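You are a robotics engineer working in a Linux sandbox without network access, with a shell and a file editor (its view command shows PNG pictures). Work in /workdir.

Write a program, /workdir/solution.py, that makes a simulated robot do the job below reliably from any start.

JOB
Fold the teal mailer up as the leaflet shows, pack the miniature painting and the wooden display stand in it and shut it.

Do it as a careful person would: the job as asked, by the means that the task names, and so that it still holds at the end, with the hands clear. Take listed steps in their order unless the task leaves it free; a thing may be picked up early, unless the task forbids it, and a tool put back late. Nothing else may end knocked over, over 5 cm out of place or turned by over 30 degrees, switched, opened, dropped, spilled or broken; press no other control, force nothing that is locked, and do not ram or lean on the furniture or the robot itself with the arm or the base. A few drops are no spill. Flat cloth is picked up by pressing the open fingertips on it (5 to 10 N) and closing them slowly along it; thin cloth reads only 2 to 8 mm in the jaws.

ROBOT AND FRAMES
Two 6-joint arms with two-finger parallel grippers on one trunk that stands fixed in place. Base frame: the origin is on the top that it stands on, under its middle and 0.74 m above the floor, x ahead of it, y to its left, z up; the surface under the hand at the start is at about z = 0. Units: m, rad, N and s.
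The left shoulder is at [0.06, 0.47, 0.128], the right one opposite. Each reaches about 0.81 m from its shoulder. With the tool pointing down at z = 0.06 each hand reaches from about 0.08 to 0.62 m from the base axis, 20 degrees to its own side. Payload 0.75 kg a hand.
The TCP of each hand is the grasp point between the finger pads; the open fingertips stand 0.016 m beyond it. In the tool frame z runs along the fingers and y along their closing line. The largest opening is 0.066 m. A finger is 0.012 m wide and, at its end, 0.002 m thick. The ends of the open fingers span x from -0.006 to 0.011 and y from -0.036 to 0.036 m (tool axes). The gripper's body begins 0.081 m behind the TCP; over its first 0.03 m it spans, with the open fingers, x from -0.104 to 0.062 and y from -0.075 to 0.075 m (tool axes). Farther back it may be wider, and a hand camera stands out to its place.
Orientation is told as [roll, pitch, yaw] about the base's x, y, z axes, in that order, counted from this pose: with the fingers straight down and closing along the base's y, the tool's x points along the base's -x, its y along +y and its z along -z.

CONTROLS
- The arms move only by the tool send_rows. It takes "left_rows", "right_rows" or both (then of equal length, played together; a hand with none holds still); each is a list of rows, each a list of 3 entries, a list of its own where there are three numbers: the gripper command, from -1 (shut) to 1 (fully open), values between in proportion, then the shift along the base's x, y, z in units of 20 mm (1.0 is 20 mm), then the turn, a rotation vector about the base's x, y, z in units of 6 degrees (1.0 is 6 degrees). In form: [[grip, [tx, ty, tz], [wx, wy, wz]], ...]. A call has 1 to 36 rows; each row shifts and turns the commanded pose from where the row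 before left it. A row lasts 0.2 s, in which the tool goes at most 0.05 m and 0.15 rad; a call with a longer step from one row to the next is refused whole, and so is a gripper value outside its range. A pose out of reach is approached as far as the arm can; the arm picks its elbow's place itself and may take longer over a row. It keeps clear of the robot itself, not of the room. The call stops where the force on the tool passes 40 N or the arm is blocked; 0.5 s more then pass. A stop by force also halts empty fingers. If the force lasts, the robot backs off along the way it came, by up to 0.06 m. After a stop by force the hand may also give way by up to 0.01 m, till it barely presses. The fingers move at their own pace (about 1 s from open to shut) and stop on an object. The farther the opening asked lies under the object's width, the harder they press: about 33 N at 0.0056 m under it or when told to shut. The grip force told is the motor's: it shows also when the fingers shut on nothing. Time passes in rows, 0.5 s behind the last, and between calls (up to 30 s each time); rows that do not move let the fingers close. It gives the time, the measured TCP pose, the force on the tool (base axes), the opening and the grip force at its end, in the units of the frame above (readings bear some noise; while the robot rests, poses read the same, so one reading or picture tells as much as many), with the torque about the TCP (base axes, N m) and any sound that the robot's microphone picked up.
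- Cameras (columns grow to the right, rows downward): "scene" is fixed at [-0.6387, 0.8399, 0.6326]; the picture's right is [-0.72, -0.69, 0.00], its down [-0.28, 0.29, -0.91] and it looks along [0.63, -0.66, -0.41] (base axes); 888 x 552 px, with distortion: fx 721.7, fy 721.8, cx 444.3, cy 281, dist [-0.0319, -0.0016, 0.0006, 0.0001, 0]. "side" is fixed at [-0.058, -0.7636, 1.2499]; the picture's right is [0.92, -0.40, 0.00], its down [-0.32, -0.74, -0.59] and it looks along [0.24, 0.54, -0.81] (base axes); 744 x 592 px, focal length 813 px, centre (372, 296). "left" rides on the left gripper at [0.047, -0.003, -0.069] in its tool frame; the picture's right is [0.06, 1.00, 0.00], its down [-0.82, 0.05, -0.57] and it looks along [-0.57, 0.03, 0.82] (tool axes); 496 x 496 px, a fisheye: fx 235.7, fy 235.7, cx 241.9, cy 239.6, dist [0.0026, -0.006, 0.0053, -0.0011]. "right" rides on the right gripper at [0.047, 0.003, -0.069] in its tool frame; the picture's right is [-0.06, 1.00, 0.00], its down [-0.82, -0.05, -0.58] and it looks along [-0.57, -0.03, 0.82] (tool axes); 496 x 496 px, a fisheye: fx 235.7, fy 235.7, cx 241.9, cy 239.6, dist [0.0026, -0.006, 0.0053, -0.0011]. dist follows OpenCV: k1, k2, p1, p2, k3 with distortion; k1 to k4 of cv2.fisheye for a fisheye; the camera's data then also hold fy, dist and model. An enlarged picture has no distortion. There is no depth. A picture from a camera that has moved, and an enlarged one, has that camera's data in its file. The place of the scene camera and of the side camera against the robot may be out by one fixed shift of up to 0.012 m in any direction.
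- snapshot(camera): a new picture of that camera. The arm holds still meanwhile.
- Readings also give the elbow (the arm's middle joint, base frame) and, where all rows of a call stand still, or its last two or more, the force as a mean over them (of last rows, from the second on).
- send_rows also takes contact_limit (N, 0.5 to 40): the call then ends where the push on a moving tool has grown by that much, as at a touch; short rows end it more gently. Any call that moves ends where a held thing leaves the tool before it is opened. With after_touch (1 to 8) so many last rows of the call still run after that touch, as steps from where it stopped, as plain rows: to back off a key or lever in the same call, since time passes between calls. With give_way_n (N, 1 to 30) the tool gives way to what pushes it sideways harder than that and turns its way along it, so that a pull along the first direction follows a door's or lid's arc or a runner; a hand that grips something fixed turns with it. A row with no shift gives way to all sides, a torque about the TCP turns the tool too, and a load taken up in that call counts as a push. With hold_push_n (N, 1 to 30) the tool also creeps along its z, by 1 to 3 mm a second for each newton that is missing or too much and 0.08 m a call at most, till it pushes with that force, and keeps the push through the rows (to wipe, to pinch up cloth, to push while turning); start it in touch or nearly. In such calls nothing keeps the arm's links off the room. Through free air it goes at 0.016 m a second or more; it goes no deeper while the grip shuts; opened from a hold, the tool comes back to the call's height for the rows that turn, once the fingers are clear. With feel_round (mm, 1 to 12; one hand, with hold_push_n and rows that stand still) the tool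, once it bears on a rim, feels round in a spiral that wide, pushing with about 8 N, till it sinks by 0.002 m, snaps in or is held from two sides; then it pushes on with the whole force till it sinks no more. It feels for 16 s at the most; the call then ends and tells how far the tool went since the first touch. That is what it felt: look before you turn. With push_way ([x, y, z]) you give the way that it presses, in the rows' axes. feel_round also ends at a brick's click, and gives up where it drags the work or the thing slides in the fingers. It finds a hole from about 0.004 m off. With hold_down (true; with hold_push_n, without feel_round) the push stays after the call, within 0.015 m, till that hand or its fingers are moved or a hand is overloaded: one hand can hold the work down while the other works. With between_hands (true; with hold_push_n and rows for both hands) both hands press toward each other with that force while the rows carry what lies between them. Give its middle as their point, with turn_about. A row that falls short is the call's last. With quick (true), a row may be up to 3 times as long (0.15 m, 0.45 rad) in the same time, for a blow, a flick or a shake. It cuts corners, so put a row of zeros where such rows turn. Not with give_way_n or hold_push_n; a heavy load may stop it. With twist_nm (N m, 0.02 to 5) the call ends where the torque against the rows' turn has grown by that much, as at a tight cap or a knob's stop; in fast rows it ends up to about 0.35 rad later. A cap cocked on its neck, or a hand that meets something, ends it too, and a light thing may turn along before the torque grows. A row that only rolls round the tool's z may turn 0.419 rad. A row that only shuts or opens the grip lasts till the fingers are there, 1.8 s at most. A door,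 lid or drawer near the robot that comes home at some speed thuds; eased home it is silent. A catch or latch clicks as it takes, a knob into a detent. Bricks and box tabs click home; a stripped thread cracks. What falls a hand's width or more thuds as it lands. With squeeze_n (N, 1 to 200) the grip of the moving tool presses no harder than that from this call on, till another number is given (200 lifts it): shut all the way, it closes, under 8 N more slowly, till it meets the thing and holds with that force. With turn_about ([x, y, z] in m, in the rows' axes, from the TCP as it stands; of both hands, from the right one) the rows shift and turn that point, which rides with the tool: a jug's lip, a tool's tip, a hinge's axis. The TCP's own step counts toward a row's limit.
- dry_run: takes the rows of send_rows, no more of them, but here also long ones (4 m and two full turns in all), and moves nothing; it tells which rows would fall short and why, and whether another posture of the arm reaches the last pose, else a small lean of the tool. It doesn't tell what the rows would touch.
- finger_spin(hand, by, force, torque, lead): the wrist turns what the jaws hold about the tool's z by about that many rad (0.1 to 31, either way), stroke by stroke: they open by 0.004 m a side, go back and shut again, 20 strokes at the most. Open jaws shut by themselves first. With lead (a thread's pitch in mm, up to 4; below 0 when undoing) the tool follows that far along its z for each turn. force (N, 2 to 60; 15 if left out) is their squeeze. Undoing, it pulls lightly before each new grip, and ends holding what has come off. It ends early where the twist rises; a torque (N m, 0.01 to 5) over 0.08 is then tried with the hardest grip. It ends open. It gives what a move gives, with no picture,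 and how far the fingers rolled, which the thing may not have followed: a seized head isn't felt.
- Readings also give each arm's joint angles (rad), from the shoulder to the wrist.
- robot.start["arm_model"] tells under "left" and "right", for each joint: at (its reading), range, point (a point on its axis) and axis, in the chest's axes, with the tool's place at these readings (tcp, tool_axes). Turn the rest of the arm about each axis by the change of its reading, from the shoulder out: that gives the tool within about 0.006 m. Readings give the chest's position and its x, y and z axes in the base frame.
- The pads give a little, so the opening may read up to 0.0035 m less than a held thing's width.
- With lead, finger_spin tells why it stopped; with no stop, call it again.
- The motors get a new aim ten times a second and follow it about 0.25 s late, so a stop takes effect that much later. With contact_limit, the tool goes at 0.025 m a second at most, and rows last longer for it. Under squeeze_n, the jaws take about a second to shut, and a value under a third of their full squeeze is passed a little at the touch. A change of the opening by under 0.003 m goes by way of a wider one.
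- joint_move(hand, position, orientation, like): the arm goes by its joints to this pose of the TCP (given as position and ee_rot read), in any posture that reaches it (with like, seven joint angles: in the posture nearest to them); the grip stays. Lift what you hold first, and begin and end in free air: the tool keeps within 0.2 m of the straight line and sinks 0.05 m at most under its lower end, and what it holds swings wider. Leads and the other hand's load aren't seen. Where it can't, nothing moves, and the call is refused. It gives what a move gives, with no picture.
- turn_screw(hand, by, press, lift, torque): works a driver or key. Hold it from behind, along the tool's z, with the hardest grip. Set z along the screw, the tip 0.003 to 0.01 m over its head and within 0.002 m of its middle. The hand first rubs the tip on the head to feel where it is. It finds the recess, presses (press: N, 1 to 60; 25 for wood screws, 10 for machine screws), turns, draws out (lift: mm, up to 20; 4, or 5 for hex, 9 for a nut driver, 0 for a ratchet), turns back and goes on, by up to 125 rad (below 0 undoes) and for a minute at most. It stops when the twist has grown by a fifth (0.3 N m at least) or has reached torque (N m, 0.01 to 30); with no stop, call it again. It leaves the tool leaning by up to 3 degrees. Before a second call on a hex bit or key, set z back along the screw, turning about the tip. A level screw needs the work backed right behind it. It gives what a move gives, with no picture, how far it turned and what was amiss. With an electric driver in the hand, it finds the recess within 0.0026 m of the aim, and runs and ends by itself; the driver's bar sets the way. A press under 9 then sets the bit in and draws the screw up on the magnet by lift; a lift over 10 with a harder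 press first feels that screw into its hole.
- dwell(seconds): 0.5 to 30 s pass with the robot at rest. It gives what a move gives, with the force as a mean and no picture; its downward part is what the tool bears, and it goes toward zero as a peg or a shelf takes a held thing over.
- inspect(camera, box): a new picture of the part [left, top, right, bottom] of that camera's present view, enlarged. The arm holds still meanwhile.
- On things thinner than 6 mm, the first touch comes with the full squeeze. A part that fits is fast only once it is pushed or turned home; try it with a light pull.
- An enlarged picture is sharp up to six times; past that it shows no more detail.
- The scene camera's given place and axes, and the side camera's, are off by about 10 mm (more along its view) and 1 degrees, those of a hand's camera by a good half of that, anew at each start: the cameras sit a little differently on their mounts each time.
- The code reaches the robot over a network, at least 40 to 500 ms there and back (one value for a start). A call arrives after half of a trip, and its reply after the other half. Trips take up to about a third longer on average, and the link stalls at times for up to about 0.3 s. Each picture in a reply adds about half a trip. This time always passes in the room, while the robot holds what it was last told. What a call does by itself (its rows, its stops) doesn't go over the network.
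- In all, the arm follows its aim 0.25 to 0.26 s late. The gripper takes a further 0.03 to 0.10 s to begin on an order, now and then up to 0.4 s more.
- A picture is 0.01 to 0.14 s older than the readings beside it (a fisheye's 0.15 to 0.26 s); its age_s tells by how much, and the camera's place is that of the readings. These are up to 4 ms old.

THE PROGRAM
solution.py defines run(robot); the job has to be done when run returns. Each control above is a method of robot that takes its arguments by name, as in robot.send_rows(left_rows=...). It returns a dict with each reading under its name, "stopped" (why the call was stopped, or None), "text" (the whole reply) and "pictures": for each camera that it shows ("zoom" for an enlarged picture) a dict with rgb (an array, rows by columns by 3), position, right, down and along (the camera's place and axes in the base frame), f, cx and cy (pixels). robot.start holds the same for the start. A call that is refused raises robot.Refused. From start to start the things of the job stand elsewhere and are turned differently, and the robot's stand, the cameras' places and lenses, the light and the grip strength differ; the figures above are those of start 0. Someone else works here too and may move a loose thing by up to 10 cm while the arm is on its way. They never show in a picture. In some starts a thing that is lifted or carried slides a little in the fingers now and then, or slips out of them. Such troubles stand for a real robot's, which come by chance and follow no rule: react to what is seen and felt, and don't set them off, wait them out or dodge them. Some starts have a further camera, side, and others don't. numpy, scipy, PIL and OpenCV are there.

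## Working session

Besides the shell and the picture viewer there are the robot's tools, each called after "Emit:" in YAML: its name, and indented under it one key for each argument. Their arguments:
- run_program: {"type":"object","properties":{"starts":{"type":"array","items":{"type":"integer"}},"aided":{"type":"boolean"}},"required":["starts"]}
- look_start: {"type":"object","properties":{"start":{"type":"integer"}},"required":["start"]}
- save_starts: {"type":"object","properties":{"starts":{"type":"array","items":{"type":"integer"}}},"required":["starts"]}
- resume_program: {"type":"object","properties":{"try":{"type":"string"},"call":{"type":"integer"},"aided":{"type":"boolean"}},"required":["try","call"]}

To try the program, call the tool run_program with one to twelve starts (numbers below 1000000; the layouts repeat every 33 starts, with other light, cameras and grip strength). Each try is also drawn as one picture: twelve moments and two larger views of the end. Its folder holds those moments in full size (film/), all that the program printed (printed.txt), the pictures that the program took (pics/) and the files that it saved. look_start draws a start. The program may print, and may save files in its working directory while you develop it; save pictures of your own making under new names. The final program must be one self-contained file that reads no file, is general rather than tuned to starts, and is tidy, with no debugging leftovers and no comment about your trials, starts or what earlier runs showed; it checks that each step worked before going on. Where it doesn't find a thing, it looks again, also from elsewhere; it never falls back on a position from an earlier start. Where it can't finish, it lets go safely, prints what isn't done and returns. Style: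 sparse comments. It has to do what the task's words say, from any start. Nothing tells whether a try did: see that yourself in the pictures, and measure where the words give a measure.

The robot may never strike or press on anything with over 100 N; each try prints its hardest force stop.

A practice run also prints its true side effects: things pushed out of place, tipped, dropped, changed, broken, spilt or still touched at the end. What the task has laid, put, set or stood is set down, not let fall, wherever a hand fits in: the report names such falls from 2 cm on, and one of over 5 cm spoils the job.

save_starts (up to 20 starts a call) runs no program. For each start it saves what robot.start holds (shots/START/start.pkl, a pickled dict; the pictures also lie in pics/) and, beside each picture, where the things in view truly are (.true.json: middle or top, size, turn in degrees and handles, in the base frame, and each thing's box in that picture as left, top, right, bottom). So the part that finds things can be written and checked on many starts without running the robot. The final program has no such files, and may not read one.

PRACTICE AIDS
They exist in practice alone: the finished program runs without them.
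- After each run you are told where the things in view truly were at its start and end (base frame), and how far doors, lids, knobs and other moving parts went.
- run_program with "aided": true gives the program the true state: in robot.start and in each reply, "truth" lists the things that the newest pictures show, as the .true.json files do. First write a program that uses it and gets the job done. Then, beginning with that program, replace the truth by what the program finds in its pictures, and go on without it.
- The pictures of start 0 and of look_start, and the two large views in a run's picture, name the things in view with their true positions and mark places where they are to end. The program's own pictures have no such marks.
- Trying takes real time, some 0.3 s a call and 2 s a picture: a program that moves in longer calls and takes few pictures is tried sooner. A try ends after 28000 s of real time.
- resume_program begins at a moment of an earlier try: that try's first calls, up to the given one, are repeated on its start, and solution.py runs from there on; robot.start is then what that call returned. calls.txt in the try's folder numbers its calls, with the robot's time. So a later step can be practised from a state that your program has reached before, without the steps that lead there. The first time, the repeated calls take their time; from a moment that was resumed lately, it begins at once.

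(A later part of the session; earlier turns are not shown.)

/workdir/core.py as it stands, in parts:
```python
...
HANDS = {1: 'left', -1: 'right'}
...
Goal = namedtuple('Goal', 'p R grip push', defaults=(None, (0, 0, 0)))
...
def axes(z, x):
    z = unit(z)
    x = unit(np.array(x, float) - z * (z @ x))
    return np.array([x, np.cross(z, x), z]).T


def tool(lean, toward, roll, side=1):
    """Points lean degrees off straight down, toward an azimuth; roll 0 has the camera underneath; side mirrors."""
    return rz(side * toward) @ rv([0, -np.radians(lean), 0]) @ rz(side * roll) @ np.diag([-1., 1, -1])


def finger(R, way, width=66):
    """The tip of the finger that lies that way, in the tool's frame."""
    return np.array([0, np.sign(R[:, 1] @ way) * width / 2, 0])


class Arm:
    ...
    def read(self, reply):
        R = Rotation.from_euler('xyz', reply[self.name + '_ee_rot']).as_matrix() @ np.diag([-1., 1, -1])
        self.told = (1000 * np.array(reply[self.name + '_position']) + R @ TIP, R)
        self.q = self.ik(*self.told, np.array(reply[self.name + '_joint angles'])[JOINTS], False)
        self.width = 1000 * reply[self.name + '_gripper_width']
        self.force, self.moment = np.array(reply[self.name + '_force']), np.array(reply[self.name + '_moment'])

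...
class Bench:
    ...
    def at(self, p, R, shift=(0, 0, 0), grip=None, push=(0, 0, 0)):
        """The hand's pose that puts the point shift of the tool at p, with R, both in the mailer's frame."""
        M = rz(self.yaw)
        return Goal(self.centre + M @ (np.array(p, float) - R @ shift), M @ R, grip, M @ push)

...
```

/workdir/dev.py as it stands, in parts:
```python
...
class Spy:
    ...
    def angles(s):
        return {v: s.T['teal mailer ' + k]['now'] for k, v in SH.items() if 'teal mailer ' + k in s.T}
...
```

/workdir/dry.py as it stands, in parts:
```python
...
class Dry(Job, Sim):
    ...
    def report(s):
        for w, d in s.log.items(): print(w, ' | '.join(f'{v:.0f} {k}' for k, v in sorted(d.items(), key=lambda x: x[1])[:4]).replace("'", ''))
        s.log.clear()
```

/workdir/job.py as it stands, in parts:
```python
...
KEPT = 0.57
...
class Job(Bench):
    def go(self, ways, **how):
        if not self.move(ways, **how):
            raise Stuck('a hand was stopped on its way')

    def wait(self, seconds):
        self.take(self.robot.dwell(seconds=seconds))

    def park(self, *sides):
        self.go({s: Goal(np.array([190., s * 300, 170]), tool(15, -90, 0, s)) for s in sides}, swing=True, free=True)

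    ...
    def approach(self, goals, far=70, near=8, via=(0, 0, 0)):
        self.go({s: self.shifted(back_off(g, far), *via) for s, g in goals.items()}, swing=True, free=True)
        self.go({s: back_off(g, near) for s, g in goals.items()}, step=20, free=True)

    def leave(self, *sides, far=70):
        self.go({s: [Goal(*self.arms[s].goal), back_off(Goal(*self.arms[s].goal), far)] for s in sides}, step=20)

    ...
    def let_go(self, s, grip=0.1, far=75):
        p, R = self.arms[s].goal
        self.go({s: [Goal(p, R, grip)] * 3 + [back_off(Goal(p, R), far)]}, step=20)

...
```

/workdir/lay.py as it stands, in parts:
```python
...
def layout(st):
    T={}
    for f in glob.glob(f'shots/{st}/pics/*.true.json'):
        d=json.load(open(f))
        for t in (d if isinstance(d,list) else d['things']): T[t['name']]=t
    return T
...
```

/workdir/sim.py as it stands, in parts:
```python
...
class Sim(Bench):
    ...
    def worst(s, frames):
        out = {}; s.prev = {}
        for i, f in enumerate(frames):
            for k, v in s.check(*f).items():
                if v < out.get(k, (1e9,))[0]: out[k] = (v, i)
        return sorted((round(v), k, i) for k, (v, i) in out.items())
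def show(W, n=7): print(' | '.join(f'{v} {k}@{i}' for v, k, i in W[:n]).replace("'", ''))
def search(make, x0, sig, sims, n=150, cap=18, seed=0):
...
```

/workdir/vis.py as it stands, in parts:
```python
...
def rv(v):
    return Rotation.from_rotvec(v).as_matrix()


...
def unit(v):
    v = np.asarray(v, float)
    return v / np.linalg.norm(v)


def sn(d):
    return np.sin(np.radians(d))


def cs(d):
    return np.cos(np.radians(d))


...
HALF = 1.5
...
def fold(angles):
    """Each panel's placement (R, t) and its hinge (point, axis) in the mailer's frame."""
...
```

```bash
cd /workdir && cat vis.py && cat dev.py mk.py last.sh
```

```text
import cv2
import numpy as np
from scipy.ndimage import map_coordinates
from scipy.spatial.transform import Rotation

UP = np.array([0., 0, 1])


def rv(v):
    return Rotation.from_rotvec(v).as_matrix()


def lg(R):
    return Rotation.from_matrix(R).as_rotvec()


def unit(v):
    v = np.asarray(v, float)
    return v / np.linalg.norm(v)


def sn(d):
    return np.sin(np.radians(d))


def cs(d):
    return np.cos(np.radians(d))


def rz(d):
    return rv(UP * np.radians(d))


def die_line():
    """name: (parent, hinge point, way away from the hinge, outline) in mm; u runs to the lid, v to the left."""
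    def both(half):
        return half + [(u, -v) for u, v in half[::-1]]

    def ends(half):
        return half + [(-u, v) for u, v in half[::-1]]
    notch = [(-130 + 10 * sn(a), 10 * cs(a)) for a in (0, 25, 50, 75)]
    corner = [(293.5 + 22 * sn(a), 70.5 + 22 * cs(a)) for a in (0, 22.5, 45, 67.5, 90)]
    slots = [(66.5, 108.3), (-66.5, 108.3)]
    P = {'base': (None, (0, 0), (1, 0), both(slots)),
         'front': ('base', (-66.5, 0), (-1, 0), both([(-66.5, 105), (-130, 105)] + notch)),
         'back': ('base', (66.5, 0), (1, 0), both([(66.5, 105), (129.5, 105)])),
         'lid': ('back', (129.5, 0), (1, 0), both([(129.5, 97), (259.1, 97)])),
         'tuck': ('lid', (259.1, 0), (1, 0), both([(259.1, 92.5)] + corner))}
    ear = [(69, 105), (69, 163), (72.6, 168), (111, 168), (124.2, 143.5), (126.5, 105)]
    wing = [(131.7, 97), (133, 105), (137, 114), (145.2, 124), (158, 133.9), (171, 141.8), (187, 151),
            (233.3, 151), (252, 97)]
    for s in (1, -1):
        side = {'frontear': ('front', 105, [(-u, v) for u, v in ear]), 'backear': ('back', 105, ear),
                'wing': ('lid', 97, wing), 'outer': ('base', 108.3, ends([(67.5, 108.3), (67.5, 171.3)])),
                'top': (('outer', s), 171.3, ends([(63.5, 171.3), (63.5, 178)])),
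                'inner': (('top', s), 178, ends([(63.5, 178), (60.5, 240)]))}
        for name, (parent, v0, outline) in side.items():
            P[name, s] = (parent, (0, s * v0), (0, s), [(u, s * v) for u, v in outline])
    return P


PANELS = die_line()
SLOTS = [[(a * 21, b * 100), (a * 48.5, b * 100), (a * 48.5, b * 104.5), (a * 21, b * 104.5)]
         for a in (1, -1) for b in (1, -1)]
HALF = 1.5


def inside(poly, pts):
    a = np.asarray(poly, float)
    b = np.roll(a, -1, 0)
    x, y = pts[:, :1], pts[:, 1:2]
    cross = (a[:, 1] > y) != (b[:, 1] > y)
    at = a[:, 0] + (y - a[:, 1]) * (b[:, 0] - a[:, 0]) / (b[:, 1] - a[:, 1] + 1e-12)
    return (cross & (x < at)).sum(1) % 2 == 1


def cut_edges():
    """Points on each panel's cut edges, with the direction that leads off the panel."""
    out = {}
    for name, (parent, _, _, outline) in PANELS.items():
        joined = [P[3] for n, P in PANELS.items() if n == parent or P[0] == name]
        pts, off = [], []
        for loop in [outline] + (SLOTS if name == 'base' else []):
            for a, b in zip(np.array(loop, float), np.roll(loop, -1, 0)):
                L = np.linalg.norm(b - a)
                if L < 3.9:
                    continue
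                n = max(1, int(L / 4))
                p = a + (b - a) * ((np.arange(n) + 0.5) / n)[:, None]
                d = np.array([b[1] - a[1], a[0] - b[0]]) / L
                if inside(loop, p[:1] + 0.2 * d)[0] == (loop is outline):
                    d = -d
                free = ~np.any([inside(j, p + 0.3 * d) for j in joined], 0)
                pts += list(p[free])
                off += [d] * free.sum()
        out[name] = (np.c_[pts, np.full(len(pts), HALF)], np.c_[off, np.zeros(len(off))])
    return out


EDGES = cut_edges()


def fold(angles):
    """Each panel's placement (R, t) and its hinge (point, axis) in the mailer's frame."""
    out = {}
    for name, (parent, at, way, _) in PANELS.items():
        R, t = out[parent][:2] if parent else (np.eye(3), np.zeros(3))
        at, axis = np.array([*at, HALF]), np.cross([*way, 0], UP)
        Q = R @ rv(axis * np.radians(angles.get(name, 0)))
        out[name] = (Q, R @ at + t - Q @ at, R @ at + t, R @ axis)
    return out


def chain(name):
    return [name] + chain(PANELS[name][0]) if name else []


class View:
    def __init__(self, pic):
        self.pic = pic
        self.R = Rotation.from_matrix(np.array([pic['right'], pic['down'], pic['along']]).T).as_matrix()
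        self.p = 1000 * np.array(pic['position'], float)
        self.f = np.array([pic['f'], pic.get('fy', pic['f'])])
        self.c = np.array([pic['cx'], pic['cy']])
        self.k = np.zeros(5) if pic.get('dist') is None else np.array(pic['dist'], float)
        self.fisheye = pic.get('model') == 'fisheye'
        self.rgb = cv2.GaussianBlur(pic['rgb'].astype(np.float32), (0, 0), 0.6)
        r, g, b = np.moveaxis(self.rgb, 2, 0)
        self.light = self.rgb.max(2)
        pale = (self.rgb.min(2) > 0.62 * self.light) & (self.light > 90) & (g < 1.25 * r)
        self.white = np.median(self.rgb[pale] / g[pale, None], 0) if pale.sum() > 500 else np.ones(3)
        self.teal = g - r / self.white[0]
        self.card = (self.teal > 0.25 * self.light + 3) & (b < 1.7 * g * self.white[2])
        dark = ((self.light < 75) & ~self.card).astype(np.uint8)
        self.robot = cv2.dilate(cv2.morphologyEx(dark, cv2.MORPH_OPEN, np.ones((9, 9))), np.ones((7, 7))) > 0

    def project(self, X):
        k = self.k
        if self.fisheye:
            r = np.hypot(X[:, 0], X[:, 1]) + 1e-9
            th = np.arctan2(r, X[:, 2])
            xy = X[:, :2] * (th * np.polyval([*k[3::-1], 1], th ** 2) / r)[:, None]
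        else:
            xy = X[:, :2] / np.maximum(X[:, 2:], 1)
            xy = xy * np.polyval([k[1], k[0], 1], np.minimum((xy ** 2).sum(1), 2))[:, None]
        return xy * self.f + self.c

    def rays(self, px):
        xy = (np.asarray(px, float) - self.c) / self.f
        d = np.linalg.norm(xy, axis=1) + 1e-9
        r = d.copy()
        for _ in range(6):
            r = d / np.polyval([*self.k[(3 if self.fisheye else 1)::-1], 1], r ** 2)
        th = r if self.fisheye else np.arctan(r)
        return np.c_[xy * (np.sin(th) / d)[:, None], np.cos(th)]

    def sample(self, image, px):
        return map_coordinates(image, [px[..., 1], px[..., 0]], order=1, mode='constant', output=np.float32)


def hits(placed, eye, X):
    """For the sight lines from the eye through X: where (as a share of the way) each meets each panel."""
    out = np.full((len(placed), len(X)), np.inf)
    for i, (name, (R, t, _, _)) in enumerate(placed.items()):
        e, x = (eye - t) @ R, (X - t) @ R
        s = (HALF + HALF * np.sign(e[2] - HALF) - e[2]) / (x[:, 2] - e[2] + 1e-9)
        hit = (s > 0) & inside(PANELS[name][3], (e + (x - e) * s[:, None])[:, :2])
        out[i, hit] = s[hit]
    return out


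def visible_edges(view, R, p, placed):
    """The cut edges that the camera (R, p in the mailer's frame) should see as the end of a teal face."""
    flat, X, off, owner, faces = [], [], [], [], []
    for i, (name, (Q, t, _, _)) in enumerate(placed.items()):
        pts, d = EDGES[name]
        e = (p - t) @ Q
        q = pts + UP * HALF * np.sign(e[2] - HALF)
        sight = (e - q) / np.linalg.norm(e - q, axis=1)[:, None]
        keep = np.abs(sight[:, 2]) > 0.15
        flat += [q[keep]]
        X += [q[keep] @ Q.T + t]
        off += [d[keep] @ Q.T]
        faces += [(sight * d).sum(1)[keep]]
        owner += [i] * keep.sum()
    flat, X, off, faces, owner = *map(np.concatenate, (flat, X, off, faces)), np.array(owner)
    dist = np.linalg.norm(X - p, axis=1)
    inner, outer = hits(placed, p, X - 2 * off), hits(placed, p, X + 3 * off)
    inner[owner, np.arange(len(X))] = outer[owner, np.arange(len(X))] = np.inf
    keep = (np.minimum(inner.min(0), outer.min(0)) > 1 - 1 / dist) & (((X - p) @ R)[:, 2] > 0.3 * dist)
    keep &= np.isinf(outer.min(0)) | (faces * 3 * view.f[0] / dist > 1.2)
    along = np.cross(np.array([Q[:, 2] for Q, *_ in placed.values()])[owner], off)
    return flat[keep], owner[keep], off[keep], along[keep]


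def find_edges(view, px, normal, reach):
    """Along each normal: how far off the teal face ends, and whether such an end was found."""
    s = np.arange(-reach - 3, reach + 3.1, 0.5)
    at = px[:, None] + normal[:, None] * s[:, None]
    teal, light = view.sample(view.teal, at), view.sample(view.light, at)
    drop = teal[:, :-4] - teal[:, 4:]
    face = np.roll(teal > 0.25 * light + 3, 1, 1)[:, :-4]
    good = face & (drop > 0.2 * teal[:, :-4] + 2)
    good &= view.sample(view.robot, at)[:, 2:-2] == 0
    good[:, 1:-1] &= (drop[:, 1:-1] >= drop[:, :-2]) & (drop[:, 1:-1] >= drop[:, 2:])
    good[:, [0, -1]] = False
    s = s[2:-2]
    j = np.clip(np.where(good, np.minimum(drop, 25) / (1 + (2 * s / reach) ** 2), 0).argmax(1), 1, len(s) - 2)
    i = np.arange(len(px))
    a, b, c = drop[i, j - 1], drop[i, j], drop[i, j + 1]
    return s[j] + 0.25 * np.clip((a - c) / np.minimum(a - 2 * b + c, -1e-6), -1, 1), good[i, j]


def fit(view, R, p, angles, spread, shift=6., turn=3., reaches=(24, 16, 10, 6, 4, 3), dbg=None):
    """Fits the camera's pose in the mailer's frame and the hinges named in spread to one picture."""
    names, free = list(PANELS), list(spread)
    moves = np.array([[h in chain(n) for h in free] for n in names], float).reshape(len(names), -1)
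    prior = np.diag(1 / np.r_[[shift] * 3, [np.radians(turn)] * 3, np.radians(list(spread.values()))] ** 2)
    x, angles = np.zeros(6 + len(free)), dict(angles)

    def edge_points():
        return np.einsum('nij,nj->ni', np.array([P[0] for P in placed.values()])[owner], flat) + \
            np.array([P[1] for P in placed.values()])[owner]
    placed = fold(angles)
    for reach in reaches:
        flat, owner, off, along = visible_edges(view, R, p, placed)
        X = edge_points()
        px = view.project((X - p) @ R)
        tangent = view.project((X + along - p) @ R) - px
        normal = tangent[:, ::-1] * [1, -1] / (np.linalg.norm(tangent, axis=1)[:, None] + 1e-9)
        normal *= np.sign(((view.project((X + off - p) @ R) - px) * normal).sum(1))[:, None]
        shown = (view.sample(view.robot, px) == 0) & (view.sample(view.light, px) > 0)
        d, found = find_edges(view, px, normal, reach)
        target, found = (px * normal).sum(1) + d, found & shown
        for _ in range(4):
            X = edge_points()
            C = (X - p) @ R
            now = view.project(C)
            miss = target - (now * normal).sum(1)
            G = np.stack([((view.project(C + 0.1 * e) - now) * normal).sum(1) / 0.1 for e in np.eye(3)], 1) @ R.T
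            J = np.c_[-G, np.cross(G, X - p), moves[owner] * np.array(
                [(np.cross(placed[h][3], X - placed[h][2]) * G).sum(1) for h in free]).reshape(len(free), len(X)).T]
            scale = max(0.6, reach / 5)
            w = found / (1 + (miss / scale) ** 2) / (2.5 * scale) ** 2
            H = J.T @ (J * w[:, None]) + prior
            step = np.linalg.solve(H, J.T @ (w * miss) - prior @ x)
            x += step
            R, p = rv(step[3:6]) @ R, p + step[:3]
            for h, a in zip(free, step[6:]):
                angles[h] = angles.get(h, 0) + np.degrees(a)
            placed = fold(angles)
    match = found & (np.abs(miss) < 1.2)
    if dbg is not None:
        dbg.update(px=now, match=match, shown=shown, found=found, miss=miss, flat=flat, owner=owner, normal=normal, G=G, off=off)
    cov = np.linalg.inv(H)
    return dict(R=R, p=p, angles=angles, matched=match.sum(), shown=shown.sum(), cov=cov,
                sigma=dict(zip(free, np.degrees(np.sqrt(np.diag(cov)[6:])))))
import sys, pickle
np.set_printoptions(precision=1, suppress=True, linewidth=200)
SH = {'front wall': 'front', 'back wall': 'back', 'lid': 'lid', 'tuck flap': 'tuck'}
for _s, _n in HANDS.items():
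    for _a, _b in {'front ear': 'frontear', 'back ear': 'backear', 'outer wall': 'outer', 'wall top': 'top', 'inner wall': 'inner', 'lid wing': 'wing'}.items():
        SH[_n + ' ' + _a] = (_b, _s)
def short(k):
    return {'front': 'F', 'back': 'B', 'lid': 'Lid', 'tuck': 'T'}[k] if isinstance(k, str) else 'lr'[k[1] < 0] + {'frontear': 'fe', 'backear': 'be', 'outer': 'o', 'top': 't', 'inner': 'i', 'wing': 'w'}[k[0]]
class Spy:
    def __init__(s, robot):
        s.robot, s.start, s.Refused, s.T, s.last, s.b, s.quiet = robot, robot.start, robot.Refused, {}, {}, None, False
        s.note(robot.start)
    def note(s, r):
        s.T.update({t['name']: t for t in r.get('truth', [])}); s.time = r.get('time')
    def angles(s):
        return {v: s.T['teal mailer ' + k]['now'] for k, v in SH.items() if 'teal mailer ' + k in s.T}
    def state(s, full=False):
        m = s.T.get('teal mailer'); A = s.angles()
        now = {short(k): round(a) for k, a in A.items()}
        if m: now['M'] = f"{m['centre'][0]*1000:.0f},{m['centre'][1]*1000:.0f},{m['centre'][2]*1000:.0f},{(m['yaw']+270)%360-180:.0f},t{m['tilt']}"
        out = ' '.join(f'{k}={v}' for k, v in now.items() if v != (0 if full else s.last.get(k, 0))); s.last = now
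        return out
    def __getattr__(s, name):
        def call(**k):
            r = getattr(s.robot, name)(**k); s.note(r)
            if name == 'send_rows' and (not s.quiet or r['stopped'] or 'out of reach' in r['text'] or 'heard' in r['text']):
                b = s.b; out = ''
                for side, h in HANDS.items():
                    if h + '_rows' in k:
                        a = b.arms[side]; a.read(r); M = rz(b.yaw)
                        out += f" {h[0].upper()}{b.local(*a.pose)[0].round().astype(int)} e{((a.pose[0]-a.goal[0])@M).round().astype(int)} F{(a.force@M).round().astype(int)} w{a.width:.0f}".replace('  ', ' ').replace('[ ', '[').replace('  ', ' ')
                snd = [l for l in r['text'].split('\n') if 'heard' in l.lower() or 'short' in l.lower()]
                print(f"{s.robot._n - 1}{out} {s.state()}", (r['stopped'] or '')[:75], *[l[:150] for l in snd])
            elif not s.quiet:
                st = s.state()
                if st: print(s.robot._n - 1, name, st)
            return r
        return call
def sync(b, pose=True):
    m = b.robot.T['teal mailer']; b.angles = b.robot.angles()
    if pose: b.centre = np.array([*m['centre'][:2], 0]) * 1000 + getattr(b, 'dc', 0); b.yaw = (m['yaw'] + 270) % 360 - 180 + getattr(b, 'dy', 0)
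def save(b, name):
    d = {k: v for k, v in b.__dict__.items() if k not in ('robot', 'arms')}; d['n0'] = getattr(b, 'n0', 0) + b.robot.robot._n - 1
    pickle.dump((d, {s: a.__dict__ for s, a in b.arms.items()}, b.robot.T), open(name + '.pkl', 'wb')); print('SAVED', name, 'call', d['n0'], b.robot.state(True))
def load(cls, robot, blob):
    import base64
    d, arms, T = pickle.loads(base64.b64decode(blob)); b = cls.__new__(cls); b.__dict__.update(d); b.robot = robot; b.arms = {}; robot.b = b
    robot.T = {**T, **robot.T}; b.n0 = N0; b.carrying = False
    for s, a in arms.items():
        b.arms[s] = Arm.__new__(Arm); b.arms[s].push = np.zeros(3); b.arms[s].extra = np.zeros(3); b.arms[s].__dict__.update(a)
    return b
class Aided(Job):
    def look(b, *a, **k): sync(b)
def begin(robot, cls=Aided):
    if BLOB: return load(cls, robot, BLOB)
    b = robot.b = cls(robot); sync(b); c, y = b.centre.copy(), b.yaw
    robot.quiet = True; n = b.calibrate(); robot.quiet = False; b.dc, b.dy = b.centre - c, b.yaw - y
    print('cal', n, b.dc, round(b.dy, 2), 'rms', b.cal[27:].std().round(2), *[np.r_[np.degrees(a.offset), a.mount[0] - a.given_mount[0]] for a in b.arms.values()])
    save(b, 'cal')
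    return b
def run(robot):
    so = sys.stdout; sys.stdout = open('log.txt', 'w')
    try: main(Spy(robot))
    except Exception:
        import traceback; print(*traceback.format_exc().split('\n')[-8:], sep='\n')
    finally: sys.stdout.close(); sys.stdout = so
def say(b):
    x = [l for l in b.said.split('\n') if not re.match(r'(left|right|chest|time)', l)]
    if x: print('  SAID', x)
import sys,re,base64,os
parts=[f for f in ('vis.py','tips.py','core.py','job.py') if os.path.exists(f)]+['dev.py',sys.argv[1]]
src=''.join(re.sub(r'(?m)^from (vis|tips|core|job) import \*\n','',open(f).read())+'\n' for f in parts)
blob=base64.b64encode(open(sys.argv[2],'rb').read()).decode() if len(sys.argv)>2 else ''
open('solution.py','w').write(src+f'BLOB={blob!r}\nN0={sys.argv[3] if blob else 0}\n')
compile(src,'s','exec')
D=$(ls -d runs/* | tail -1); cut -c1-${1:-150} $D/log.txt
```

```bash
cd /workdir && cat sim.py dry.py d6.py t26.py t14.py tips.py lay.py; ls runs/064_start23 runs/064_start23/film
```

```text
from core import *
import pickle, itertools
from scipy.spatial import ConvexHull
np.set_printoptions(precision=1, suppress=True, linewidth=200)
START = pickle.load(open('shots/23/start.pkl', 'rb'))
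class R0: start = START
def box(x, y, z): return np.array(list(itertools.product(x, y, z)), float)
def parts(w):
    P = {}
    for s in (1, -1):
        def ring(d): return [(x, s * y, 15.5 - d) for x in (-1.5 - d * .364, 9.5 + d * .25) for y in (w / 2 + d * .087, min(w / 2 + 2.5 + d * .445, w / 2 + 40))]
        P['tip%+d' % s] = np.array(ring(0) + ring(22)); P['fin%+d' % s] = np.array(ring(22) + ring(84) + ring(96))
    P['rail'] = box((-41, 29), (-76, 76), (-81, -104)); P['fish'] = box((29, 64), (-20, 20), (-70, -100))
    P['dummy'] = box((-65, -120), (-23, 23), (-90, -138)); P['brk'] = box((-30, -70), (-15, 15), (-104, -130))
    P['wrist'] = box((-33, 33), (-35, 35), (-104, -215))
    return {k: v - TIP for k, v in P.items()}
_c = {}
def shape(w):
    w = round(w / 3) * 3
    if w not in _c:
        P = parts(w); pts = []
        for v in P.values():
            pts += [a + (b - a) * s for a, b in itertools.combinations(v, 2) for s in np.linspace(0, 1, 2 + int(np.linalg.norm(a - b) / 14))]
        _c[w] = (P, {k: ConvexHull(v).equations for k, v in P.items()}, np.unique(np.round(np.array(pts) / 4) * 4, axis=0))
    return _c[w]
GRID = {}
for n, P in PANELS.items():
    o = np.array(P[3], float); g = np.array([(x, y) for x in np.arange(o[:, 0].min(), o[:, 0].max(), 9) for y in np.arange(o[:, 1].min() + .1, o[:, 1].max(), 9)])
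    e = np.concatenate([np.linspace(a, b, 2 + int(np.linalg.norm(a - b) / 4)) for a, b in zip(o, np.roll(o, -1, 0))])
    g = np.r_[g[inside(o, g)], e]; GRID[n] = np.c_[g, np.full(len(g), 1.5)]
POLE = np.array([(50 * cs(a), 50 * sn(a), z) for a in range(0, 360, 20) for z in range(0, 90, 12)] + [(48 - .36 * z + 25 * cs(a), 25 * sn(a), z) for a in range(0, 360, 30) for z in range(85, 500, 12)])
SHOULDER = np.array([(60 + 72 * cs(a), q * 470 + 72 * sn(a), z) for q in (1, -1) for a in range(0, 360, 20) for z in range(0, 200, 14)])
LEAF = np.array([(425 + .4 * z, y, z) for y in range(-500, -60, 15) for z in range(0, 270, 15)])
class Sim(Bench):
    def __init__(s, x=240, y=0, yaw=0):
        Bench.__init__(s, R0); s.centre, s.yaw = np.array([x, y, 0.]), yaw
    def dist(s, g, w, X, skip=()):
        P, E, _ = shape(w); x = (X - g[0]) @ g[1]
        return min(((x @ e[:, :3].T + e[:, 3]).max(1).min(), k) for k, e in E.items() if k[:3] not in skip)
    def cloud(s, side, g, w):
        a = s.arms[side]; pv = getattr(s, 'prev', None)
        q = a.ik(g[0], g[1], pv[side], False) if pv and side in pv else a.posture(g[0], g[1]); P = a.links(q)[2]
        if pv is not None: pv[side] = q
        arm = np.r_[np.linspace(P[1], P[2], 12), np.linspace(P[2], P[4], 14)]
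        m = min((q - a.range[:, 0]).min(), (a.range[:, 1] - q).min(), q[2] - .3, q[4] - .05) if np.linalg.norm(a.fk(q)[0] - g[0]) < 1 else -1
        return shape(w)[2] @ g[1].T + g[0], arm, m, q
    def check(s, hands, angles, touch={}):
        """hands: side -> (goal, width); touch: side -> {panel: parts that may touch}. Returns {what: clearance}."""
        placed = fold(angles); M = rz(s.yaw); out = {}
        X = {n: (GRID[n] @ placed[n][0].T + placed[n][1]) @ M.T + s.centre for n in PANELS}
        C = {side: s.cloud(side, g, w) for side, (g, w) in hands.items()}
        for side, (g, w) in hands.items():
            h = HANDS[side][0].upper(); pts, arm, m, q = C[side]; out[h + ' joint'] = (m - .05) * 70
            z, k = min(((v @ g[1].T + g[0])[:, 2].min(), k) for k, v in shape(w)[0].items() if k[:3] != 'tip'); out[f'{h} {k} table'] = z + (8 if k[:3] == 'fin' else -3)
            for nm, O in (('pole', POLE), ('leaf', LEAF)):
                d, k = s.dist(g, w, O); out[f'{h} {k} {nm}'] = d - 5
                out[f'{h} arm {nm}'] = np.linalg.norm(arm[:, None] - O[::3], axis=2).min() - 35
            d, k = s.dist(g, w, SHOULDER); out[f'{h} {k} shoulder'] = d - 5
            for n in PANELS:
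                if X[n][:, 2].max() < 5: continue
                d, k = s.dist(g, w, X[n], touch.get(side, {}).get(n, ())); out[f'{h} {k} {n}'] = d - 1.5
                out[f'{h} arm {n}'] = np.linalg.norm(arm[12:, None] - X[n][::5], axis=2).min() - 32
            if -side in hands:
                d, k = s.dist(g, w, C[-side][0]); out[f'{h} {k} other'] = d - 8
                d, k = s.dist(g, w, C[-side][1]); out[f'{h} {k} otherarm'] = d - 40
        return out
    def worst(s, frames):
        out = {}; s.prev = {}
        for i, f in enumerate(frames):
            for k, v in s.check(*f).items():
                if v < out.get(k, (1e9,))[0]: out[k] = (v, i)
        return sorted((round(v), k, i) for k, (v, i) in out.items())
def show(W, n=7): print(' | '.join(f'{v} {k}@{i}' for v, k, i in W[:n]).replace("'", ''))
def search(make, x0, sig, sims, n=150, cap=18, seed=0):
    rg = np.random.default_rng(seed); x0, sig = np.array(x0, float), np.array(sig, float)
    def score(x):
        W = sorted(sum((s.worst(make(s, *x)) for s in sims), []))
        return -sum(max(0, cap - w[0]) ** 2 for w in W) - 3 * (((x - x0) / np.maximum(sig, 1e-9)) ** 2).sum(), W
    best = (*score(x0), x0)
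    for i in range(n):
        x = best[2] + sig * rg.normal(size=len(x0)) * (rg.random(len(x0)) < 0.4) * (1 - 0.75 * i / n)
        sc = score(x)
        if sc[0] > best[0]: best = (*sc, x)
    print(best[2].round(), round(best[0])); show(best[1]); return best[2]
def on(name, angles, u, v, off=0):
    Q, t = fold(angles)[name][:2]; return Q @ (u, v, -off) + t
from sim import *
from job import *
import sys
class Dry(Job, Sim):
    log = {}; stage = ''; every = 2
    def look(s, *a, **k): pass
    def settle(s, *a, **k): return True
    def move(s, ways, step=35, swing=False, **k):
        plans = {h: s.arms[h].plan(w if isinstance(w, list) else [w], step, swing) for h, w in ways.items()}
        n = max(map(len, plans.values())); s.rows = getattr(s, 'rows', 0) + n + 3
        f = sys._getframe(1)
        while f.f_code.co_name in ('go', 'park', 'approach', 'leave', 'hold', 'let_go', 'hold_wall'): f = f.f_back
        where = f'{f.f_code.co_name}:{f.f_lineno}'
        for i in range(n):
            for h, p in plans.items():
                a = s.arms[h]; a.aim, a.grip, a.push = p[min(i, len(p) - 1)]; a.q = a.aim; a.width = max(0, 33 * (a.grip + 1))
            if (n - 1 - i) % s.every == 0 and s.checking:
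                for key, v in s.check({h: (a.goal, a.width) for h, a in s.arms.items()}, s.angles).items():
                    if not swing and key[2:5] in ('tip', 'fin') and 'table' not in key and 'other' not in key: continue
                    if v < s.log.get(where, {}).get(key, 12): s.log.setdefault(where, {})[key] = v
        return True
    def report(s):
        for w, d in s.log.items(): print(w, ' | '.join(f'{v:.0f} {k}' for k, v in sorted(d.items(), key=lambda x: x[1])[:4]).replace("'", ''))
        s.log.clear()
from dry import *
class RB:
    def dwell(s, **k): return {'text': ''}
for pose in ((241, 7, 4), (235, 20, -10)):
  b = Dry(*pose); b.robot = RB(); b.checking = False; b.park(1, -1); b.checking = True
  b.angles = {'front': 82, 'back': 64, ('wing', 1): 21, **{(n, s): 78 for n in ('frontear', 'backear') for s in HANDS}}
  for s in (1, -1):
    b.raise_side(s); b.roll_side(s); b.angles.update({'back': 87, **{(n, s): 90 for n in ('outer', 'top', 'inner', 'frontear', 'backear')}}); b.report(); print()
def main(robot):
    b = begin(robot); b.look(); print(robot.state(True))
    for s in (1, -1):
        robot.quiet = s < 0
        if s < 0: b.raise_side(s); robot.snapshot(camera='scene'); b.look(); save(b, 'raised%d' % s)
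        b.roll_side(s); robot.snapshot(camera='scene'); b.look(); save(b, 'locked%d' % s)
def main(robot):
    b = begin(robot); robot.quiet = True
    b.park(1, -1); b.lift_lid(); b.look(); save(b, 'lid')
    b.drag(np.array([243, 0, 0.]), 0); b.look(); save(b, 'drag')
    b.fold_back_wall(); b.look(); save(b, 'back'); robot.quiet = False
    b.pry(1, 'front', 70, 18); b.park(1); b.look(); save(b, 'pry'); robot.quiet = True
    b.fold_front_wall(); b.look(); save(b, 'front'); robot.quiet = False
    b.fold_ears(1); b.look(); robot.quiet = True; b.fold_ears(-1); b.look(); save(b, 'ears')
from vis import *
def tip_corners(views):
    """The two corners of each open fingertip in a hand camera's pictures: left pair, then right pair."""
    light = np.percentile([v.light for v in views], 80, axis=0).astype(np.float32)
    x0, y0 = (views[0].c - [200, 130]).astype(int)
    fine = cv2.resize(light[y0:y0 + 220, x0:x0 + 400], None, fx=4, fy=4, interpolation=cv2.INTER_CUBIC)
    level = (np.percentile(fine, 15) + cv2.dilate(fine, np.ones((25, 25)))) / 2
    dark = cv2.morphologyEx((fine < np.minimum(level, 100)).astype(np.uint8), cv2.MORPH_OPEN, np.ones((5, 5)))
    out = []
    for side, half in ((1, dark[:, :800]), (-1, dark[:, :799:-1])):
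        loops = cv2.findContours(np.ascontiguousarray(half), cv2.RETR_EXTERNAL, cv2.CHAIN_APPROX_NONE)[0]
        c = max(loops, key=cv2.contourArea)[:, 0].astype(float)
        c = np.roll(c, -np.argmax(c @ [0.8, -1]), 0)
        dist = np.linalg.norm(c - c[0], axis=1) / 4
        lines = []
        for way, near, far in ((1, 4, 22), (-1, 4, 14), (-1, 28, 46)):
            d = dist[::way]
            q = c[::way][np.argmax(d > near):np.argmax(d > far)]
            n = np.linalg.svd(q - q.mean(0), full_matrices=False)[2][1]
            lines.append([*n, -n @ q.mean(0)])
        for a, b in zip(lines, lines[1:]):
            x, y, w = np.cross(a, b)
            out.append([x0 - 0.375 + (x / w if side > 0 else 1599 - x / w) / 4, y0 - 0.375 + y / w / 4])
    return np.array(out)
from vis import *
import json,glob,pickle
def layout(st):
    T={}
    for f in glob.glob(f'shots/{st}/pics/*.true.json'):
        d=json.load(open(f))
        for t in (d if isinstance(d,list) else d['things']): T[t['name']]=t
    return T
if __name__=='__main__':
  ims=[]; names=set()
  for st in range(33):
    T=layout(st); im=np.full((200,250,3),255,np.uint8); S=0.25
    px=lambda p: np.round(np.c_[125-np.array(p)[:,1]*S,175-np.array(p)[:,0]*S]*16).astype(np.int32)
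    m=T['teal mailer']; c=np.array(m['centre'][:2])*1000; M=rz(m['yaw']+90)[:2,:2]
    for n,P in PANELS.items(): cv2.polylines(im,[px(np.array(P[3])@M.T+c)],True,(130,130,0),1,cv2.LINE_AA,4)
    cv2.circle(im,(125,175),12,(0,0,0),-1)
    for n,t in T.items():
        if n.startswith('teal') or n.startswith('goal') or 'size' not in t: continue
        names.add(n); a,b=np.array(t['size'][:2])*500
        col=(0,0,255) if 'painting' in n else (0,140,0) if 'display' in n else (120,120,120)
        cv2.polylines(im,[px(np.array([(a,b),(a,-b),(-a,-b),(-a,b)])@rz(t['yaw'])[:2,:2].T+np.array(t['centre'][:2])*1000)],True,col,2 if col[0]==0 else 1,cv2.LINE_AA,4)
    cv2.putText(im,f"{st} {c[0]:.0f},{c[1]:.0f},{m['yaw']+90:.0f}",(2,12),0,0.45,(0,0,0),1); im[-1]=0; im[:,-1]=0
    ims.append(im)
  ims+=[ims[0]*0]*3
  cv2.imwrite('pics/m.png',np.vstack([np.hstack(ims[i:i+6]) for i in range(0,36,6)])); print(names)
runs/064_start23:
calls.txt
film
film.png
locked-1.pkl
locked1.pkl
log.txt
pics
printed.txt
raised-1.pkl
solution.py

runs/064_start23/film:
00_372s.png
01_392s.png
02_407s.png
03_429s.png
04_453s.png
05_460s.png
06_460s.png
07_484s.png
08_490s.png
09_517s.png
10_538s.png
11_538s.png
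```

View /workdir/start0/pics/000_side.png

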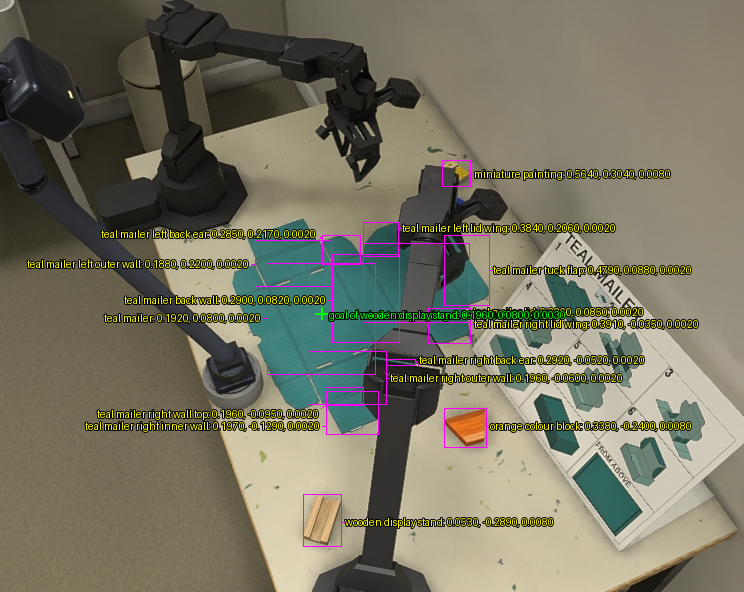

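View /workdir/runs/064_start23/film/11_538s.png

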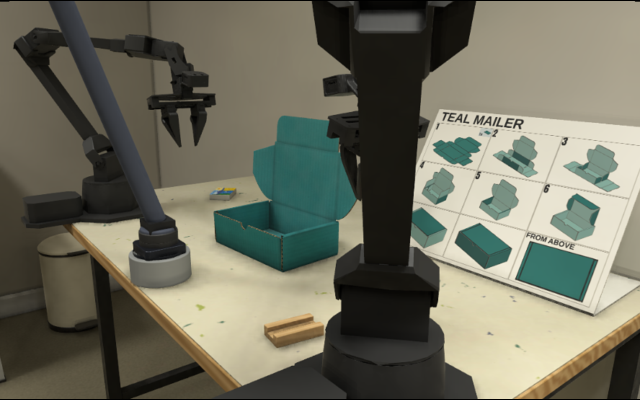

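```bash
cd /workdir && ls pics | head -50; python3 -c "
from lay import *
T=layout(23)
for k,t in T.items(): print(json.dumps(t)[:420])
" | grep -v 'mailer \(left\|right\)'; tail -5 runs/064_start23/log.txt | cut -c1-250
```

```text
m.png
m2.png
rect0.png
side0.png
side1.png
side2.png
{"name": "teal mailer", "centre": [0.217, 0.042, 0.002], "size": [0.216, 0.133, 0.003], "yaw": -84.0, "tilt": 0, "foot_top_z": [0.0, 0.003], "box": [62, 39, 218, 149]}
{"name": "miniature painting", "centre": [0.35, 0.441, 0.008], "size": [0.08, 0.055, 0.016], "yaw": 47.0, "tilt": 0, "foot_top_z": [0.0, 0.016], "box": [345, 155, 392, 211]}
{"name": "teal mailer inside", "top": [0.221, 0.042, 0.003], "size": [0.172, 0.106], "yaw": -84.0}
{"name": "wooden display stand", "centre": [0.066, -0.298, 0.008], "size": [0.07, 0.04, 0.016], "yaw": -8.0, "tilt": 0, "foot_top_z": [0.0, 0.016]}
{"name": "teal mailer back wall", "centre": [0.314, 0.051, 0.002], "moves": "turns", "axis": [0.1, -1.0, 0.0], "pivot": [0.283, 0.048, 0.002], "now": -0.0, "shut_open": [90.0, 0.0], "box": [89, 121, 215, 175]}
{"name": "orange colour block", "centre": [0.338, -0.24, 0.008], "size": [0.074, 0.052, 0.016], "yaw": -7.0, "tilt": 0, "foot_top_z": [0.0, 0.016], "box": [19, 152, 50, 193]}
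{"name": "teal mailer lid", "centre": [0.41, 0.06, 0.002], "moves": "turns", "axis": [0.1, -1.0, 0.0], "pivot": [0.346, 0.054, 0.002], "now": -0.0, "shut_open": [90.0, 0.0], "box": [102, 160, 216, 232]}
{"name": "teal mailer tuck flap", "centre": [0.503, 0.069, 0.002], "handles": [[0.522, 0.071, 0.002]], "moves": "turns", "axis": [0.1, -1.0, 0.0], "pivot": [0.475, 0.067, 0.002], "now": -0.0, "shut_open": [90.0, 0.0], "box": [155, 228, 215, 255]}
18 L[-35 293 171] e[1 -2 1] F[2 -3 0] w30 R[-65 -304 172] e[1 1 2] F[2 2 0] w36  
SAVED locked1 call 185 F=86 B=87 lfe=90 lbe=90 lo=90 lt=80 li=99 lw=20 rfe=78 rbe=79 M=235,6,2,5,t0
SAVED raised-1 call 197 F=86 B=86 lfe=90 lbe=90 lo=90 lt=80 li=99 lw=20 rfe=83 rbe=89 ro=45 rt=1 ri=1 M=234,6,2,5,t0
43 R[ 4 -106 16] e[4 -1 3] F[2 1 20] w8 lt=81 li=100 rfe=90 rbe=90 ro=90 rt=80 ri=100  heard: click, click
SAVED locked-1 call 214 F=86 B=86 lfe=90 lbe=90 lo=90 lt=81 li=98 lw=20 rfe=90 rbe=90 ro=90 rt=82 ri=98 M=234,6,2,5,t0
```

```bash
cd /workdir && cat >> job.py <<'EOF'

    def along(self, name, angles, u, v, way, camera, grip):
        """The goal that takes a panel with the tool in its plane; way and camera are given on the flat blank."""
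        Q, t = fold({**self.angles, **angles})[name][:2]
        return self.at(Q @ (u, v, HALF) + t, Q @ axes(way, camera), grip=grip)

    def bend_wings(self, held=104, lean=50):
        """Both hands turn a wing each, so that their twists on the lid cancel."""
        def goals(share, grip, end=held):
            return {s: self.along(('wing', s), {('wing', s): start[s] + (end - start[s]) * share}, 208, s * 120,
                                  (-cs(lean), -s * sn(lean), 0), -U, grip) for s in HANDS}

        def turn(shares):
            self.go({s: [goals(k, -1)[s] for k in shares] for s in HANDS}, step=8)
        start = {s: self.angles.get(('wing', s), 0) for s in HANDS}
        self.approach(goals(0, 0.3), 75, 0)
        self.go(goals(0, -1))
        turn(np.linspace(0, 1, 9))
        self.wait(3)
        turn(np.linspace(1, 0.55, 4))
        self.go({s: [Goal(*self.arms[s].goal, 0.3)] * 3 for s in HANDS})
        self.leave(1, -1)
        self.angles.update({('wing', s): KEPT * held for s in HANDS})
        self.park(1, -1)

    def pinch_wings(self, held=163, lean=68, r=38):
        """One finger sweeps the wing round onto the lid while the other stands behind the lid."""
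        Q, t = fold(self.angles)['lid'][:2]

        def goal(s, a, out=0):
            width = r * sn(a) + 6
            return self.at(Q @ (208, s * (99 + r * cs(a) + out), width / 2 - 2) + t, Q @ axes((-cs(lean), -s * sn(lean), 0), -U),
                           grip=width / 33 - 1)
        start = {s: min(self.angles['wing', s], 90) for s in HANDS}
        self.approach({s: goal(s, start[s], 15) for s in HANDS}, 40, 0)
        self.go({s: [goal(s, a) for a in np.linspace(start[s], held, 12)] for s in HANDS}, step=7)
        self.wait(6)
        self.go({s: [goal(s, a) for a in np.linspace(held, 90, 6)] + [goal(s, 90, 60)] for s in HANDS}, step=12)
        self.angles.update({('wing', s): KEPT * held for s in HANDS})
        self.park(1, -1)

    def bend_tuck(self, held=105, lean=55, s=-1):
        def wall(grip, push=0):
            return self.across('front', {}, -112, -35 * s, tool(35, -90, 0, -s), grip, push)

        def goal(a, grip=-1):
            return self.along('tuck', {'tuck': a}, 281, s * 66, (-cs(lean), -s * sn(lean), 0), U, grip)
        start = self.angles.get('tuck', 0)
        self.approach({-s: wall(0), s: goal(start, 0.3)}, 65, 0)
        self.go({-s: wall(-1), s: goal(start)})
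        self.go({-s: wall(-1, 15)})
        self.go({s: [goal(a) for a in np.linspace(start, held, 9)]}, step=8)
        self.wait(2)
        self.go({s: [goal(a) for a in np.linspace(held, 0.54 * held, 4)]}, step=8)
        self.angles['tuck'] = 0.54 * held
        self.let_go(s, 0.3)
        self.let_go(-s)
        self.park(1, -1)

    def corner(self, lid, tuck, r, pitch, gap=0, off=0, force=0):
        """One fingertip on the tuck, r from its crease, and the other over the lid."""
        placed = fold({**self.angles, 'lid': lid, 'tuck': tuck})
        (Q, t), (L, l) = placed['tuck'][:2], placed['lid'][:2]
        p, R = Q @ (259.1 + r, -20, -off - 1) + t, rv([0, -np.radians(pitch), 0]) @ tool(25, -90, 0, -1)
        across = R[:, 1] * np.sign(R[0, 1])
        width = np.clip(((p - l) @ L[:, 2] + 1 + gap) / max(0.05, -across @ L[:, 2]), 0, 66)
        return self.at(p, R, finger(R, -U, width), width / 33 - 1, force * Q[:, 2])

    def shut_lid(self):
        stop = self.at((78, 15, 42), tool(52, -115, 90), grip=0)
        self.approach({1: stop}, 60, 0, (10, 0, 0))
        tuck = self.angles['tuck']
        self.approach({-1: self.corner(0, tuck, 42, -20, 12, 8)}, 50, 0)
        self.go({-1: [self.corner(*w) for w in ((0, tuck, 42, -20, 10), (4, 80, 42, -20, 6, 0, 2), (12, 98, 42, -18, 3, 0, 3), (25, 106, 42, -10, 1, 0, 4),
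                                                (40, 108, 42, 3, 0, 0, 4), (55, 110, 41, 17, 0, 0, 4), (66, 110, 40, 26, 0, 0, 4))]}, step=6)
EOF
cat > d8.py <<'EOF'
from dry import *
class RB:
    def dwell(s, **k): return {'text': ''}
for pose in ((234, 6, 5), (235, -40, -12)):
  b = Dry(*pose); b.robot = RB(); b.checking = False; b.park(1, -1); b.checking = True
  b.angles = {'front': 86, 'back': 86, ('wing', 1): 21, **{(n, s): 90 for n in ('frontear', 'backear', 'outer', 'top', 'inner') for s in HANDS}}
  for f in (b.bend_wings, b.bend_tuck, b.pinch_wings, b.shut_lid):
    try: f()
    except Stuck as e: print(e)
    b.report()
  print()
EOF
python3 d8.py
```

```text
turn:256 -14 R rail other | -14 L rail other | 10 L joint | 11 R joint
bend_tuck:291 11 L joint
bend_tuck:292 11 L joint
bend_tuck:293 11 L joint
bend_tuck:294 1 R joint | 11 L joint
bend_tuck:296 1 R joint | 11 L joint
bend_tuck:298 10 R joint | 11 L joint
bend_tuck:299 11 R joint | 11 L joint
shut_lid:313 -13 L fish lid | -13 L fish (wing, 1) | -9 L fin-1 lid | -9 L fin-1 (wing, 1)
shut_lid:315 -13 L fish lid | -13 L fish (wing, 1) | -4 L tip-1 back | 9 L fish (top, 1)
shut_lid:316 -13 L fish lid | -13 L fish (wing, 1) | -8 R rail tuck | 9 L fish (top, 1)

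turn:256 -14 R rail other | -14 L rail other | 10 R joint
the right hand does not reach [ 279. -117.  199.]
pinch_wings:277 -12 L rail (wing, 1) | -4 R tip+1 tuck | -3 R fin+1 tuck | -2 L fin+1 (wing, 1)Traceback (most recent call last):
  File "/workdir/d8.py", line 8, in <module>
    try: f()
         ~^^
  File "/workdir/job.py", line 314, in shut_lid
    tuck = self.angles['tuck']
           ~~~~~~~~~~~^^^^^^^^
KeyError: 'tuck'
```

```bash
cd /workdir && cat > d9.py <<'EOF'
from dry import *
A = {'front': 86, 'back': 86, **{(n, s): 90 for n in ('frontear', 'backear', 'outer', 'top', 'inner') for s in HANDS}}
sims = [Dry(*p) for p in ((234, 6, 5), (235, -60, -14), (245, 30, -10), (240, -60, 5))]
for b in sims: b.angles = dict(A)
print(np.degrees(b.arms[1].range).T)
T = ('tip', 'fin')
for s, cam in ((-1, 1), (-1, -1), (1, 1), (1, -1)):
    def make(b, lean, v, l2, az, wv):
        b.angles.update({('wing', 1): 52, ('wing', -1): 52}); out = []
        for a in (0, 35, 70, 105):
            g = b.along('tuck', {'tuck': a}, 281, s * v, (-cs(lean), -s * sn(lean), 0), cam * U, -1)
            h = b.across('front', {}, -112, -wv * s, tool(l2, az, 0, -s), -1)
            out.append(({s: (g, 3), -s: (h, 3)}, {**b.angles, 'tuck': a}, {s: {'tuck': T}, -s: {'front': T}}))
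        return out
    print('tuck', s, cam); search(make, (55, 66, 35, -90, 35), (15, 0, 12, 0, 15), sims[:3], 25)
def make(b, x, y):
    b.angles.update({('wing', 1): 92, ('wing', -1): 92, 'tuck': 57})
    z = unit([x, y, -1]); g = b.at((76, 0, 40), axes(z, np.cross(np.cross(z, U), z) * -1))
    return [({1: (g, 45)}, b.angles, {1: {'back': T}})]
search(make, (-0.8, -0.3), (.2, .3), sims, 60); 
for x, y in ((-.8, -.3), (-.8, -.6), (-1, -.6), (-1, -1)): print(x, y, end=' '); show(sorted(sum((b.worst(make(b, x, y)) for b in sims), [])), 5)
EOF
python3 d9.py
```

```text
[[-175. -104.    2. -175. -105. -175.]
 [ 175.   70.  178.  175.  126.  175.]]
tuck -1 1
[ 78.  66.  36. -90.  30.] -3780
-13 R fin-1 (wing, -1)@3 | -13 R fin-1 (wing, -1)@3 | -13 R fin-1 (wing, -1)@3 | 5 R tip-1 lid@3 | 5 R tip-1 lid@3 | 5 R tip-1 lid@3 | 9 L joint@0
tuck -1 -1
[ 30.  66.  37. -90.  43.] -385
7 L joint@0 | 11 R dummy other@3 | 11 R dummy other@3 | 11 R dummy other@3 | 13 R tip+1 lid@3 | 13 R tip+1 lid@3 | 13 R tip+1 lid@3
tuck 1 1
[ 76.  66.  36. -90.  21.] -3515
-13 L fin+1 (wing, 1)@3 | -13 L fin+1 (wing, 1)@3 | -13 L fin+1 (wing, 1)@3 | 6 L tip+1 lid@3 | 6 L tip+1 lid@3 | 6 L tip+1 lid@3 | 8 R joint@0
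tuck 1 -1
[ 30.  66.  35. -90.  46.] -465
9 R joint@0 | 10 L dummy other@3 | 10 L dummy other@3 | 10 L dummy other@3 | 12 L tip+1 lid@3 | 12 L tip+1 lid@3 | 12 L tip+1 lid@3
[-1. -1.] -2715
-17 L dummy leaf@0 | 1 L joint@0 | 2 L tip-1 lid@0 | 2 L tip-1 lid@0 | 2 L tip-1 lid@0 | 2 L tip-1 lid@0 | 9 L dummy leaf@0
-0.8 -0.3 -23 L dummy leaf@0 | -1 L joint@0 | 1 L fish lid@0 | 1 L fish lid@0 | 1 L fish lid@0
-0.8 -0.6 -23 L dummy leaf@0 | -1 L fish lid@0 | -1 L fish lid@0 | -1 L fish lid@0 | -1 L fish lid@0
-1 -0.6 -21 L dummy leaf@0 | -1 L joint@0 | 3 L tip-1 lid@0 | 3 L tip-1 lid@0 | 3 L tip-1 lid@0
-1 -1 -74 L joint@0 | -21 L dummy leaf@0 | 1 L tip-1 lid@0 | 1 L tip-1 lid@0 | 1 L tip-1 lid@0
```

```bash
cd /workdir && python3 - <<'EOF'
s=open('job.py').read()
s=s.replace("def bend_wings(self, held=104, lean=50)","def bend_wings(self, held=94, lean=50)")
s=s.replace("def bend_tuck(self, held=105, lean=55, s=-1)","def bend_tuck(self, held=105, lean=32, s=-1)").replace("(-cs(lean), -s * sn(lean), 0), U, grip)","(-cs(lean), -s * sn(lean), 0), -U, grip)").replace("-112, -35 * s, tool(35, -90, 0, -s)","-112, -48 * s, tool(36, -90, 0, -s)")
s=s.replace("stop = self.at((78, 15, 42), tool(52, -115, 90), grip=0)","stop = self.at((74.5, 55, 42), tool(58, -122, 0), grip=-1)").replace("(259.1 + r, -20, -off - 1)","(259.1 + r, 10, -off - 1)")
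s=s.replace("(66, 110, 40, 26, 0, 0, 4))]}, step=6)","(66, 110, 40, 26, 0, 0, 4))]}, step=6)")
open('job.py','w').write(s)
EOF
sed -i 's/for pose in .*/for pose in ((234, 6, 5), (235, -60, -14), (245, 30, -10)):/' d8.py; python3 d8.py
```

```text
turn:256 10 L joint
bend_tuck:291 8 L joint
bend_tuck:292 8 L joint
bend_tuck:293 8 L joint
bend_tuck:294 8 L joint | 11 L dummy other | 12 R dummy other
bend_tuck:296 8 L joint | 11 R dummy other | 11 L dummy other
bend_tuck:298 8 L joint
bend_tuck:299 8 L joint
shut_lid:313 -7 L dummy lid | -6 L dummy tuck | -5 L dummy (wing, 1)
shut_lid:315 -7 L dummy lid | -6 L dummy tuck | -5 L dummy (wing, 1) | -2 L fin-1 back
shut_lid:316 -14 R fish tuck | -8 R rail tuck | -7 L dummy lid | -6 L dummy tuck

turn:256 12 R joint
bend_tuck:294 11 L dummy other | 12 R dummy other
bend_tuck:296 11 R dummy other | 11 L dummy other
shut_lid:313 -7 L dummy lid | -6 L dummy tuck | -5 L dummy (wing, 1)
shut_lid:315 -7 L dummy lid | -6 L dummy tuck | -5 L dummy (wing, 1) | -2 L fin-1 back
shut_lid:316 -14 R fish tuck | -8 R rail tuck | -7 L dummy lid | -6 L dummy tuck

turn:256 9 R joint | 12 L joint
bend_tuck:294 11 L dummy other | 12 R dummy other
bend_tuck:296 11 R dummy other | 11 L dummy other
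shut_lid:313 -7 L dummy lid | -6 L dummy tuck | -5 L dummy (wing, 1) | 9 L tip+1 (wing, 1)
shut_lid:315 -7 L dummy lid | -6 L dummy tuck | -5 L dummy (wing, 1) | -2 L fin-1 back
shut_lid:316 -14 R fish tuck | -8 R rail tuck | -7 L dummy lid | -6 L dummy tuck
```

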